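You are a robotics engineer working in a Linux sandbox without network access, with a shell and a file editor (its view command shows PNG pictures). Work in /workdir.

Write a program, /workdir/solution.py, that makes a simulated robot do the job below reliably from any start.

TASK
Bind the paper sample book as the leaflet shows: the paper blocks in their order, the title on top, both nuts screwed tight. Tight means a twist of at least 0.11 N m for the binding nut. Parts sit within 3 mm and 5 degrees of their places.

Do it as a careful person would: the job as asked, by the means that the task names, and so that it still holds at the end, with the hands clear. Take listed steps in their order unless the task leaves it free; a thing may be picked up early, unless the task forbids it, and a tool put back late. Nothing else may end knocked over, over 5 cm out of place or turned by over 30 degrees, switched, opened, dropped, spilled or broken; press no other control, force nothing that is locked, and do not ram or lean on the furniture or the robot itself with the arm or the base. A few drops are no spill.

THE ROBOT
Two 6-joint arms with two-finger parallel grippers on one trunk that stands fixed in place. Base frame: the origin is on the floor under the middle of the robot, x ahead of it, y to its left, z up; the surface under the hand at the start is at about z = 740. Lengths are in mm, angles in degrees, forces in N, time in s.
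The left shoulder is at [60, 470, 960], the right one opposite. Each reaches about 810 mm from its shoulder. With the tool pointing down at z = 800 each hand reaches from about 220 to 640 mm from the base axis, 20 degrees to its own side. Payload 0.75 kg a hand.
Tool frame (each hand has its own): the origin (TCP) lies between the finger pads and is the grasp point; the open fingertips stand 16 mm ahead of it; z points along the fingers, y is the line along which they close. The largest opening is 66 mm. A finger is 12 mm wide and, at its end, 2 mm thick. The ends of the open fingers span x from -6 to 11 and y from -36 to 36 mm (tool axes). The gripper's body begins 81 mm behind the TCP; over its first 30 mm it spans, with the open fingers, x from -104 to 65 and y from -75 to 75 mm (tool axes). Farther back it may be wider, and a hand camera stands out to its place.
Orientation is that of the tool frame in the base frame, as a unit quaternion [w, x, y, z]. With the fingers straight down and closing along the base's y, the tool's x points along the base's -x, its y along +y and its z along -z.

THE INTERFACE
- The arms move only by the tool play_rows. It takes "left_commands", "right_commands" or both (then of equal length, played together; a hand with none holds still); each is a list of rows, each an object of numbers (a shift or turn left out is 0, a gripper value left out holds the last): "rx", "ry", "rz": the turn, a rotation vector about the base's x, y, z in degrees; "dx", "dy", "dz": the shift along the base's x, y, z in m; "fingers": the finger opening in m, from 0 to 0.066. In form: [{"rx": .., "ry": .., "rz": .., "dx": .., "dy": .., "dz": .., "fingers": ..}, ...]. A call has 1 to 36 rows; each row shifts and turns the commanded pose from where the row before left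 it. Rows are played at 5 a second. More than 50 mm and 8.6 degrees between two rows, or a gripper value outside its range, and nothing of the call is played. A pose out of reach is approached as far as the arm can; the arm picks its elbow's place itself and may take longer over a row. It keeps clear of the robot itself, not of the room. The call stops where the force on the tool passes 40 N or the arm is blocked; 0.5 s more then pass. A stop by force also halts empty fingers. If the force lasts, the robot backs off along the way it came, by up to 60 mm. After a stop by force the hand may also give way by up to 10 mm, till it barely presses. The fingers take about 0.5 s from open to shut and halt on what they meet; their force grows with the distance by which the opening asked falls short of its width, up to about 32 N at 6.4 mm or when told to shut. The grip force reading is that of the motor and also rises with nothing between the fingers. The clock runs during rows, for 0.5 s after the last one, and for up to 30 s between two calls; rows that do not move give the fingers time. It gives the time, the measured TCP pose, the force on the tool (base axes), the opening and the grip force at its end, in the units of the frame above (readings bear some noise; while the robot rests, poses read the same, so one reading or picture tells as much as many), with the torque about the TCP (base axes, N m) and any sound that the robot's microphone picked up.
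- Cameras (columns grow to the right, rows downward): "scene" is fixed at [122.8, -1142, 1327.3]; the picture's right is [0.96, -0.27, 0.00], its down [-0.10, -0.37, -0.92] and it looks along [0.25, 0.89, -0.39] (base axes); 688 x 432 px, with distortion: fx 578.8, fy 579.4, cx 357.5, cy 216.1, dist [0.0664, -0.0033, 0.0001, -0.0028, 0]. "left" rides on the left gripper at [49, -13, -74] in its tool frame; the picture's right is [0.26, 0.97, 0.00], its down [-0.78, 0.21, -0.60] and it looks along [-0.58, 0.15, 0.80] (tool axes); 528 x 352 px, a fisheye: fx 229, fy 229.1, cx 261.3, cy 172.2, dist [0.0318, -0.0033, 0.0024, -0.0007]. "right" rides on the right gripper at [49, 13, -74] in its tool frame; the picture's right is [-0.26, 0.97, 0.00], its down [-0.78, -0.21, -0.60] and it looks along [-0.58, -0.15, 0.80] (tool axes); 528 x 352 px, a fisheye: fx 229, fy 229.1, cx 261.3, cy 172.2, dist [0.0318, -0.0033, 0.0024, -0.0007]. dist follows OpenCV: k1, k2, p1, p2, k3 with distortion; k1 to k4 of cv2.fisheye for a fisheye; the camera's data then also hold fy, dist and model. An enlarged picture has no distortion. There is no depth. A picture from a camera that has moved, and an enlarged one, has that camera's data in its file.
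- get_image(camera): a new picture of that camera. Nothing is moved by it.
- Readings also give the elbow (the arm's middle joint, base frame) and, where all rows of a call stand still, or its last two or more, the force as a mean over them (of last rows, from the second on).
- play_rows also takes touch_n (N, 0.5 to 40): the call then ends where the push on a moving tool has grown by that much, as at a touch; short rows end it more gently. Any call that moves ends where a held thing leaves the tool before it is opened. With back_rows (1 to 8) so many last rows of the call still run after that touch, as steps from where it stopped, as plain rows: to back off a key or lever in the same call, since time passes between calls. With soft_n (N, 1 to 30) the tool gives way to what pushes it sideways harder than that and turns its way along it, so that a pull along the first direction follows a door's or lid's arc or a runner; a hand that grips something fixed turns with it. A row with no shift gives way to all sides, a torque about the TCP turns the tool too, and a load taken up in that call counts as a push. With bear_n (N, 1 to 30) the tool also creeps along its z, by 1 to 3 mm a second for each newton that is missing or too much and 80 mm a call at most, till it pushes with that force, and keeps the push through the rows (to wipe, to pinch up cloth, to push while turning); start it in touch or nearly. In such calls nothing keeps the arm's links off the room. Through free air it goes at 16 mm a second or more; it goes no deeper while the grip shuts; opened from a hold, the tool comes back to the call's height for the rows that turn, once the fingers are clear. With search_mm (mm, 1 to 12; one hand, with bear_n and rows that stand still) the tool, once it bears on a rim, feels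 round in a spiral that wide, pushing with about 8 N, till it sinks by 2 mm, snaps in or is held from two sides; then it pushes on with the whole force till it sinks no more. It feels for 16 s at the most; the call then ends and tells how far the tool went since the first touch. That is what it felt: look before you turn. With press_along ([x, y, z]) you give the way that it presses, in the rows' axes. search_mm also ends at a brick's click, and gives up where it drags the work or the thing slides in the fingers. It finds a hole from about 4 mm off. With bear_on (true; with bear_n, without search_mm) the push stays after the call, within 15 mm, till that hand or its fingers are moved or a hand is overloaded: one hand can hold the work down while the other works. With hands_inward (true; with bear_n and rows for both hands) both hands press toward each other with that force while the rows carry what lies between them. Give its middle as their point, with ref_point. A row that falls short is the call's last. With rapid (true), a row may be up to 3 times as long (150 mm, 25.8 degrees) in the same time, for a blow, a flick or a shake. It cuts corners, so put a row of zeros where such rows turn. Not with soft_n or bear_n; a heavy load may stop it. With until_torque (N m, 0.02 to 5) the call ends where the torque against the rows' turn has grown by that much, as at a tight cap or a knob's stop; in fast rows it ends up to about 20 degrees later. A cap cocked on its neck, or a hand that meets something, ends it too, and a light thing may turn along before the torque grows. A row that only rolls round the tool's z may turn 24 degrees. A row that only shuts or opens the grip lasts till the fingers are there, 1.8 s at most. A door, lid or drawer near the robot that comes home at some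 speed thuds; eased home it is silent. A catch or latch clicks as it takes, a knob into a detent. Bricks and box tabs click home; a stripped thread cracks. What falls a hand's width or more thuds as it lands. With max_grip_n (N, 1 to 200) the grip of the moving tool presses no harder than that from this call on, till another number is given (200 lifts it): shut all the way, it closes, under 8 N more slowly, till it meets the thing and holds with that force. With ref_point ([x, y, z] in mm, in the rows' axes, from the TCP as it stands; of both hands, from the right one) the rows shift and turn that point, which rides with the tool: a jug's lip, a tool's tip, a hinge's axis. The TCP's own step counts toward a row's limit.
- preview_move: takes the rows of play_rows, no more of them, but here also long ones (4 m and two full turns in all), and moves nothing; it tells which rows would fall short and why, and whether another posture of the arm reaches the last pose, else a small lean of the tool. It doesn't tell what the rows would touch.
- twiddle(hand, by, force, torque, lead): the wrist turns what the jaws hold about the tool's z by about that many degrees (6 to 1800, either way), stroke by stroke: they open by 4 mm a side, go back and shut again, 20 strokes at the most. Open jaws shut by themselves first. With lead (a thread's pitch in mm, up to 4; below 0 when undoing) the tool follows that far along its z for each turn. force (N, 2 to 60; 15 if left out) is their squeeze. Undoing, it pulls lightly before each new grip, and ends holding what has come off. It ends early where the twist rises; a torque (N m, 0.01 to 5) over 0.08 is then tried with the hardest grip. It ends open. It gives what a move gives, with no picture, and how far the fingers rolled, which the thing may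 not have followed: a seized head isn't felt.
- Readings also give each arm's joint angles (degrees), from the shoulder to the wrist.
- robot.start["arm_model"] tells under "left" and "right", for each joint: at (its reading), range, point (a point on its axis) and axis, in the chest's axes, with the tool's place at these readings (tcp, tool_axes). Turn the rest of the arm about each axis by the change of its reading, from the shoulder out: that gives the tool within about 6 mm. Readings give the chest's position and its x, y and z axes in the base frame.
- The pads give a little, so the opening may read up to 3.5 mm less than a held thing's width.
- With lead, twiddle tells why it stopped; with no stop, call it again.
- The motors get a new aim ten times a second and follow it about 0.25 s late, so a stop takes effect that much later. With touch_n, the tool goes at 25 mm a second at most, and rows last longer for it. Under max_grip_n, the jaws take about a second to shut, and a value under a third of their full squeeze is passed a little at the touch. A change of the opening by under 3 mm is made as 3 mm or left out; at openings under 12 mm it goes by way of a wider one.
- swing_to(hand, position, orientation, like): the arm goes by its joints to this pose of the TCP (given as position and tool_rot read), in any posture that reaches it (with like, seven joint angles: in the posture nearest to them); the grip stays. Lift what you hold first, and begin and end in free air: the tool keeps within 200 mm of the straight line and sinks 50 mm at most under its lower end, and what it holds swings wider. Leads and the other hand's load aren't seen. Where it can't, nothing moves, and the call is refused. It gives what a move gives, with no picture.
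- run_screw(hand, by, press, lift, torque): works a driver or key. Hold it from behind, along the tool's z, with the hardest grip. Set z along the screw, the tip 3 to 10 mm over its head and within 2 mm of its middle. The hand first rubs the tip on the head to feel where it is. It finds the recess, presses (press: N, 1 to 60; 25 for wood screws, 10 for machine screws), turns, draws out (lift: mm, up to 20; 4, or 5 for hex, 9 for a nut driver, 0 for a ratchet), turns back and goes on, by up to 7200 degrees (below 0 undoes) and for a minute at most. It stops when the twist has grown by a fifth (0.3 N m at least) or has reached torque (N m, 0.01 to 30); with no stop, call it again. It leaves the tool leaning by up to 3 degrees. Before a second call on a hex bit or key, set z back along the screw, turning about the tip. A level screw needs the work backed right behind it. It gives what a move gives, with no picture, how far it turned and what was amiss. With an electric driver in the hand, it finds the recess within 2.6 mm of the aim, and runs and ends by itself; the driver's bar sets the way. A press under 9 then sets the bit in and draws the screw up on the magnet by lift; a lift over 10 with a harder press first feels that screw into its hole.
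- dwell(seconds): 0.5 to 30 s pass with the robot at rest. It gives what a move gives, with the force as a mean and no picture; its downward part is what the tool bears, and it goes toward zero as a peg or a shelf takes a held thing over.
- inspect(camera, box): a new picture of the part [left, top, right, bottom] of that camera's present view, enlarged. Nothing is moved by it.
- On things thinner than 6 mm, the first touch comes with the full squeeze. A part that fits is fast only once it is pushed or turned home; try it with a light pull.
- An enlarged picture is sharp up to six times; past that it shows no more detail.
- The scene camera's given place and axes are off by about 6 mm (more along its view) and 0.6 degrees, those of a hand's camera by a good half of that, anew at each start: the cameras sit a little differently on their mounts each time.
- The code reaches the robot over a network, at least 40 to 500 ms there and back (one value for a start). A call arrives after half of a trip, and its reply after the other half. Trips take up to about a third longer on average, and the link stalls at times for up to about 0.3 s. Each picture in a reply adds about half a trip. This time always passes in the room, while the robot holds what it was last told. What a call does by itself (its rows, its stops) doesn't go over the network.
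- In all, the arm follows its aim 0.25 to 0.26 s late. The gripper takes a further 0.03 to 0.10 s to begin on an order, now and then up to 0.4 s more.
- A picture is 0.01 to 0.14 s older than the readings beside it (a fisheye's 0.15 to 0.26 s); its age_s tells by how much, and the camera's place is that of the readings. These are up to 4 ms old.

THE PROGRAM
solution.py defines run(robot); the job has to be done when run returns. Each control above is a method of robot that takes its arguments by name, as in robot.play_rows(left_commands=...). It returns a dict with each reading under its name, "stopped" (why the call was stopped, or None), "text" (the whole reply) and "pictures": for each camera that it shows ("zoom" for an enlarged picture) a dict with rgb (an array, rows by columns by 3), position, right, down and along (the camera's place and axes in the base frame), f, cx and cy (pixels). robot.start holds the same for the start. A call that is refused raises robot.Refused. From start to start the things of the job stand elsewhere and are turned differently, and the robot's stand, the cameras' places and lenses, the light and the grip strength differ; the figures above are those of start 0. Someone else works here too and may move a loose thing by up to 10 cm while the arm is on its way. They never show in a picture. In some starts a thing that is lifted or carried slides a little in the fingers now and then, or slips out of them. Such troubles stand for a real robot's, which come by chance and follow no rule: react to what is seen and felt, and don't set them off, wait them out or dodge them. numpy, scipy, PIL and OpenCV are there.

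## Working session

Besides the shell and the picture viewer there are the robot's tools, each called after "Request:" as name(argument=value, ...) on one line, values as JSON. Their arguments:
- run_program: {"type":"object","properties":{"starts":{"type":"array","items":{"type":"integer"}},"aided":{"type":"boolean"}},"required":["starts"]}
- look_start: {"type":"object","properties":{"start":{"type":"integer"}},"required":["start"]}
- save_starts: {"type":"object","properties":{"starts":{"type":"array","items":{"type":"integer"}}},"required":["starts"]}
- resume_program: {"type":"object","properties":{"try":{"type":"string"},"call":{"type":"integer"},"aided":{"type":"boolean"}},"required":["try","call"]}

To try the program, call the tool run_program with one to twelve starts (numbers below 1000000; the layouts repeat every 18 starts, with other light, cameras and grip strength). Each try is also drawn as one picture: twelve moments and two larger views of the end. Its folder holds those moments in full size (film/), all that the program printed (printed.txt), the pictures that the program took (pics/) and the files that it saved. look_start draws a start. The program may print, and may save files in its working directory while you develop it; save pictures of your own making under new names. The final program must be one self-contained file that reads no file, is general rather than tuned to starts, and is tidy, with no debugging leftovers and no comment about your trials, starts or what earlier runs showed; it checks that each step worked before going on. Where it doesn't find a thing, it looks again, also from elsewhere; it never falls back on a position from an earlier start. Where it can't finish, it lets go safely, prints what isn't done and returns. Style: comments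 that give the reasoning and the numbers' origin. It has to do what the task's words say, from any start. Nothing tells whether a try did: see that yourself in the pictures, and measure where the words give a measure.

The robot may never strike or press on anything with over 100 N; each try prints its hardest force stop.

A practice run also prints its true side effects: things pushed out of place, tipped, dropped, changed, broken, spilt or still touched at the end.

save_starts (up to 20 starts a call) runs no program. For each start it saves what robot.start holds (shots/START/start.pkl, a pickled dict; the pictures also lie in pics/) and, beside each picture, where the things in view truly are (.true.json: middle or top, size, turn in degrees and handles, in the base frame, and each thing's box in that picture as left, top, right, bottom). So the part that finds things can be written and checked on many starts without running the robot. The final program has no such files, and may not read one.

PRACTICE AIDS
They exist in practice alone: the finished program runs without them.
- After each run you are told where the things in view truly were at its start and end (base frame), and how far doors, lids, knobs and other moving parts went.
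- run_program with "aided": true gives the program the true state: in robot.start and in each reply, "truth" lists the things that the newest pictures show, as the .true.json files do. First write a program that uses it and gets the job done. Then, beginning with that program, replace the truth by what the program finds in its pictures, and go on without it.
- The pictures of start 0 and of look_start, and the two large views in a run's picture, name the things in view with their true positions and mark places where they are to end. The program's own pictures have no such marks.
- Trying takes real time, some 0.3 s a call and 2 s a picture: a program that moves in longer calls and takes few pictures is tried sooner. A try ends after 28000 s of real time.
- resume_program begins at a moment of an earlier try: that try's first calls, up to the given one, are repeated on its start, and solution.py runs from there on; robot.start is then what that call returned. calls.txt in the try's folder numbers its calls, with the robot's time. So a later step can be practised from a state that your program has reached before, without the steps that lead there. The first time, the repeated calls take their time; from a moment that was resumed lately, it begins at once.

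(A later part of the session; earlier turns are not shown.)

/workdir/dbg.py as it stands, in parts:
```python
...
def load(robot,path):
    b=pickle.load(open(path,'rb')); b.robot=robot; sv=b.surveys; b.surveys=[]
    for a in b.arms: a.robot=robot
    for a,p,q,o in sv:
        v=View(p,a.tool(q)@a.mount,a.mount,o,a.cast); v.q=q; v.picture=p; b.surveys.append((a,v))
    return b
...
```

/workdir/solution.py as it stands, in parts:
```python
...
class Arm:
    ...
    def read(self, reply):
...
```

View /workdir/runs/063_start100/film.png

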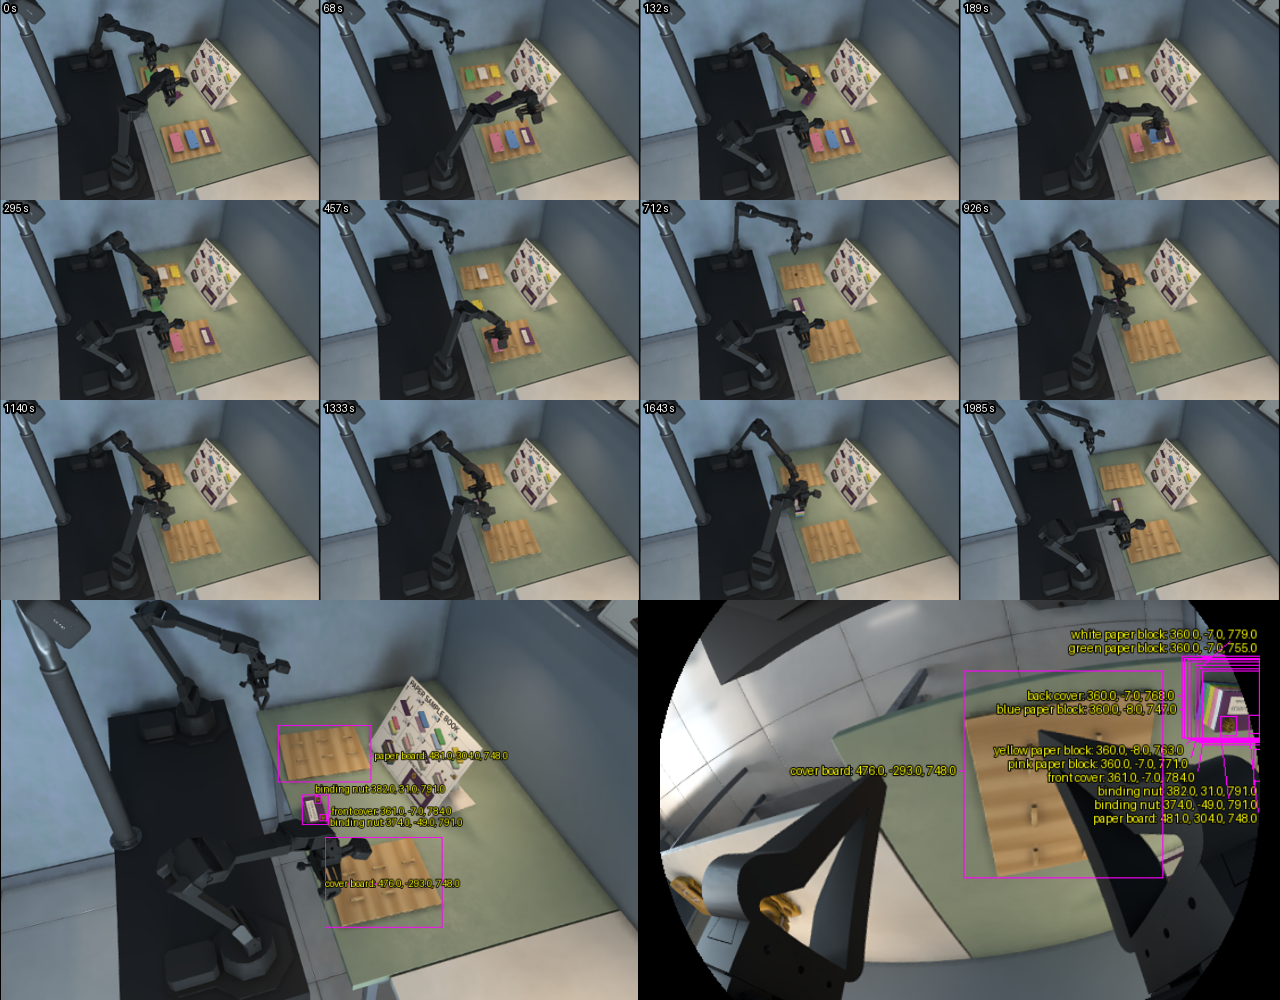

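```bash
cd /workdir && for d in runs/056_*; do echo $d; grep -E "^X (limit|free)" $d/out.txt | cut -c1-90; done; python - <<'E'
import pickle
s=pickle.load(open('/workdir/shots/4/start.pkl','rb')); print(s.keys())
import json,glob
f=glob.glob('/workdir/shots/4/pics/*scene*.true.json')[0]; print([t for t in json.load(open(f)) if 'nut' in str(t)][:1] if isinstance(json.load(open(f)),list) else json.load(open(f)))
E
```

```text
runs/056_start54
X free roll 1.0 mean -0.012 sd 0.018
X free roll -1.0 mean 0.010 sd 0.021
X limit 0.05 step 3: through after 29.7 deg, reading 0.01 grip 0
X limit 0.03 step 3: through after 29.6 deg, reading 0.00 grip 0
X limit 0.02 step 3: through after 29.3 deg, reading 0.02 grip 0
X limit 0.11 step 3: STOP after 4.7 deg, reading -0.02 grip 22
X limit 0.12 step 3: STOP after 13.9 deg, reading -0.05 grip 22
X limit 0.13 step 3: through after 29.1 deg, reading 0.08 grip 22
X limit 0.14 step 3: STOP after 8.6 deg, reading -0.05 grip 22
X limit 0.15 step 3: through after 29.7 deg, reading 0.08 grip 22
X limit 0.11 step 15: through after 29.4 deg, reading 0.09 grip 22
X limit 0.12 step 15: STOP after 6.9 deg, reading -0.11 grip 22
X limit 0.13 step 15: through after 29.3 deg, reading 0.12 grip 22
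runs/056_start61
X free roll 1.0 mean 0.012 sd 0.016
X free roll -1.0 mean -0.018 sd 0.023
X limit 0.05 step 3: through after 29.4 deg, reading 0.01 grip 0
X limit 0.03 step 3: through after 29.0 deg, reading 0.01 grip 0
X limit 0.02 step 3: through after 29.6 deg, reading -0.04 grip 0
X limit 0.11 step 3: STOP after 3.6 deg, reading -0.09 grip 21
X limit 0.12 step 3: STOP after 8.9 deg, reading -0.08 grip 21
X limit 0.13 step 3: STOP after 5.9 deg, reading -0.05 grip 21
X limit 0.14 step 3: through after 29.1 deg, reading 0.14 grip 21
X limit 0.15 step 3: STOP after 7.5 deg, reading -0.04 grip 21
X limit 0.17 step 3: through after 28.8 deg, reading 0.14 grip 21
X limit 0.11 step 15: STOP after 4.8 deg, reading -0.07 grip 21
X limit 0.12 step 15: STOP after 21.4 deg, reading -0.11 grip 21
X limit 0.13 step 15: STOP after 12.3 deg, reading -0.08 grip 20
X limit 0.14 step 15: through after 28.9 deg, reading 0.10 grip 21
X limit 0.15 step 15: through after 28.9 deg, reading 0.14 grip 22
runs/056_start73
X free roll 1.0 mean 0.009 sd 0.021
X free roll -1.0 mean -0.009 sd 0.016
X limit 0.05 step 3: through after 29.7 deg, reading 0.04 grip 0
X limit 0.03 step 3: through after 29.5 deg, reading 0.05 grip 0
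X limit 0.02 step 3: through after 29.6 deg, reading 0.02 grip 0
X limit 0.11 step 3: STOP after 7.9 deg, reading -0.07 grip 25
X limit 0.12 step 3: STOP after 21.7 deg, reading -0.10 grip 25
X limit 0.13 step 3: STOP after 24.7 deg, reading -0.03 grip 25
X limit 0.14 step 3: STOP after 22.6 deg, reading -0.09 grip 25
X limit 0.15 step 3: STOP after 24.1 deg, reading -0.09 grip 24
X limit 0.17 step 3: through after 28.7 deg, reading 0.11 grip 25
X limit 0.19 step 3: through after 28.7 deg, reading 0.15 grip 25
X limit 0.11 step 15: STOP after 26.1 deg, reading -0.06 grip 25
X limit 0.12 step 15: STOP after 26.7 deg, reading -0.03 grip 25
X limit 0.13 step 15: STOP after 28.0 deg, reading -0.04 grip 25
X limit 0.14 step 15: STOP after 27.0 deg, reading -0.10 grip 25
X limit 0.15 step 15: through after 28.8 deg, reading 0.18 grip 25
X limit 0.17 step 15: through after 28.7 deg, reading 0.17 grip 26
dict_keys(['stopped', 'text', 't', 'left_position', 'left_tool_rot', 'left_wrist_force', 'left_wrist_torque', 'left_grip_width', 'left_gripper_force', 'left_joint angles', 'left_elbow', 'right_position', 'right_tool_rot', 'right_wrist_force', 'right_wrist_torque', 'right_grip_width', 'right_gripper_force', 'right_joint angles', 'right_elbow', 'chest position', 'chest axes', 'pictures', 'arm_model'])
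{'time_s': 0.0, 'things': [{'name': 'back cover', 'centre': [412.0, 30.0, 768.0], 'size': [127.0, 60.0, 56.0], 'yaw': -102.0, 'tilt': 0, 'foot_top_z': [740.0, 796.0], 'box': [294, 178, 352, 212]}, {'name': 'blue paper block', 'centre': [399.0, -279.0, 760.0], 'size': [125.0, 58.0, 8.0], 'yaw': -90.0, 'tilt': 0, 'foot_top_z': [756.0, 764.0], 'box': [429, 166, 490, 199]}, {'name': 'green paper block', 'centre': [305.0, 299.0, 760.0], 'size': [125.0, 58.0, 8.0], 'yaw': -84.0, 'tilt': 0, 'foot_top_z': [756.0, 764.0], 'box': [169, 238, 234, 278]}, {'name': 'yellow paper block', 'centre': [494.0, 320.0, 760.0], 'size': [125.0, 58.0, 8.0], 'yaw': -87.0, 'tilt': 0, 'foot_top_z': [756.0, 764.0], 'box': [159, 160, 216, 194]}, {'name': 'pink paper block', 'centre': [304.0, -281.0, 760.0], 'size': [125.0, 58.0, 8.0], 'yaw': -90.0, 'tilt': 0, 'foot_top_z': [756.0, 764.0], 'box': [438, 205, 501, 239]}, {'name': 'white paper block', 'centre': [399.0, 309.0, 760.0], 'size': [125.0, 58.0, 8.0], 'yaw': -84.0, 'tilt': 0, 'foot_top_z': [756.0, 764.0], 'box': [183, 203, 227, 232]}, {'name': 'front cover', 'centre': [494.0, -277.0, 757.0], 'size': [127.0, 60.0, 3.0], 'yaw': -92.0, 'tilt': 0, 'foot_top_z': [756.0, 759.0], 'box': [421, 133, 480, 159]}, {'name': 'binding nut', 'centre': [479.0, 193.0, 753.0], 'size': [20.0, 20.0, 10.0], 'yaw': 4.0, 'tilt': 0, 'foot_top_z': [748.0, 758.0]}, {'name': 'binding nut', 'centre': [330.0, -154.0, 753.0], 'size': [20.0, 20.0, 10.0], 'yaw': 28.0, 'tilt': 0, 'foot_top_z': [748.0, 758.0], 'box': [405, 215, 414, 224]}, {'name': 'cover board', 'centre': [389.0, -269.0, 748.0], 'size': [250.0, 300.0, 16.0], 'yaw': -89.0, 'tilt': 0, 'foot_top_z': [740.0, 756.0], 'box': [389, 130, 527, 262]}, {'name': 'paper board', 'centre': [390.0, 298.0, 748.0], 'size': [250.0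, 300.0, 16.0], 'yaw': -84.0, 'tilt': 0, 'foot_top_z': [740.0, 756.0], 'box': [136, 154, 272, 302]}, {'name': 'sample book leaflet', 'centre': [701.0, -46.0, 873.0], 'size': [420.0, 193.0, 265.0], 'yaw': -82.0, 'tilt': 0, 'foot_top_z': [740.0, 1005.0], 'box': [220, -5, 434, 126]}]}
```

```bash
cd /workdir && cmp solution.py final_v3.py && echo same && wc -l solution.py && python -c "import ast;ast.parse(open('solution.py').read());print('parses')" && grep -nE "open\(|imread|imwrite|pickle|truth|np\.load|np\.save|\.save\(" solution.py | head -20; echo ---; grep -niE "start [0-9]+|trial|earlier run|debug|TODO" solution.py | head; echo ---; grep -nE "^import|^from" solution.py; ls -d tries/063* runs/063* 2>/dev/null | head -20
```

```text
same
1754 solution.py
parses
---
---
13:from contextlib import suppress
14:from functools import cached_property, partial
15:from itertools import product
17:import cv2
18:import numpy as np
19:from scipy import ndimage
20:from scipy.optimize import least_squares
21:from scipy.spatial import ConvexHull
22:from scipy.spatial.transform import Rotation
runs/063_start100
runs/063_start101
runs/063_start102
runs/063_start103
runs/063_start104
runs/063_start105
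runs/063_start106
runs/063_start107
runs/063_start108
runs/063_start109
runs/063_start110
runs/063_start99
```

```bash
cd /workdir && ls -t | head -30; find . -maxdepth 2 -type d -name "*063*" | head -20
```

```text
runs
solution.py
final_v3.py
final_solution.py
book.py
__pycache__
e1.py
d82.py
drv_side.py
d77.out
d81.py
src_ctx10
d80.py
d79.py
d78.py
d77.py
d76.py
d75.py
d74.py
drv_probe.py
d73.py
d72.py
sheet.py
smoke.py
final_v2.py
final.py
t.py
drv_twist.py
d71.py
./runs/063_start105
./runs/063_start106
./runs/063_start102
./runs/063_start107
./runs/063_start110
./runs/063_start101
./runs/063_start109
./runs/063_start99
./runs/063_start103
./runs/063_start104
./runs/063_start108
./runs/063_start100
```

```bash
cd /workdir && for s in 99 100 101 102 103 104 105 106 107 108 109 110; do echo "== $s"; cat runs/063_start$s/printed.txt | cut -c1-200 | head -40; done
```

```text
== 99
The right nut is screwed down; the last twist read 0.14 N m.
The left nut is screwed down; the last twist read 0.13 N m.
The book is bound, and both nuts are tight.
== 100
The left nut is screwed down; the last twist read 0.12 N m.
The right nut is screwed down; the last twist read 0.11 N m.
The book is bound, and both nuts are tight.
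== 101
The pink block has slipped out of the right hand.
The pink block has slipped out of the right hand.
The right nut is screwed down; the last twist read 0.19 N m.
The left nut is screwed down; the last twist read 0.20 N m.
The book is bound, and both nuts are tight.
== 102
The right nut is screwed down; the last twist read 0.19 N m.
The left nut is screwed down; the last twist read 0.14 N m.
The book is bound, and both nuts are tight.
== 103
The right nut is screwed down; the last twist read 0.19 N m.
The left nut is screwed down; the last twist read 0.19 N m.
The book is bound, and both nuts are tight.
== 104
The left nut is screwed down; the last twist read 0.13 N m.
The right nut is screwed down; the last twist read 0.16 N m.
The book is bound, and both nuts are tight.
== 105
The left nut is screwed down; the last twist read 0.13 N m.
The right nut is screwed down; the last twist read 0.15 N m.
The book is bound, and both nuts are tight.
== 106
The right nut is screwed down; the last twist read 0.23 N m.
The left nut is screwed down; the last twist read 0.17 N m.
The book is bound, and both nuts are tight.
== 107
The right nut is screwed down; the last twist read 0.16 N m.
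The left nut is screwed down; the last twist read 0.19 N m.
The book is bound, and both nuts are tight.
== 108
The right nut is screwed down; the last twist read 0.17 N m.
The left nut is screwed down; the last twist read 0.16 N m.
The book is bound, and both nuts are tight.
== 109
The right nut is screwed down; the last twist read 0.12 N m.
The left nut is screwed down; the last twist read 0.23 N m.
The book is bound, and both nuts are tight.
== 110
The right nut is screwed down; the last twist read 0.14 N m.
The left nut is screwed down; the last twist read 0.16 N m.
The book is bound, and both nuts are tight.
```

```bash
cd /workdir && ls runs/063_start100 && grep -n "def " solution.py | sed -n 1,200p | grep -iE "tight|proof|prove|screw|twist|nut"
```

```text
calls.txt
film
film.png
pics
printed.txt
solution.py
1410:    def find_nut(self, nut, since=0):
1426:    def nut_on_book(self, arm, nut):
1439:    def trace_nut(self, nut, near_book):
1448:    def nut_grips(self, arm, nut):
1466:    def slide_away_from(self, nut):
1475:    def pick_nut(self, arm, nut, attempt):
1509:    def aim_nut(self, arm):
1531:    def set_nut_on(self, arm):
1545:    def bring_nut(self, arm, nut):
1593:    def reach_round(self, arm, nut, start):
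1615:        def twist():
1630:    def tighten(self, arm, nut):
1669:    def add_nut(self, nut):
```

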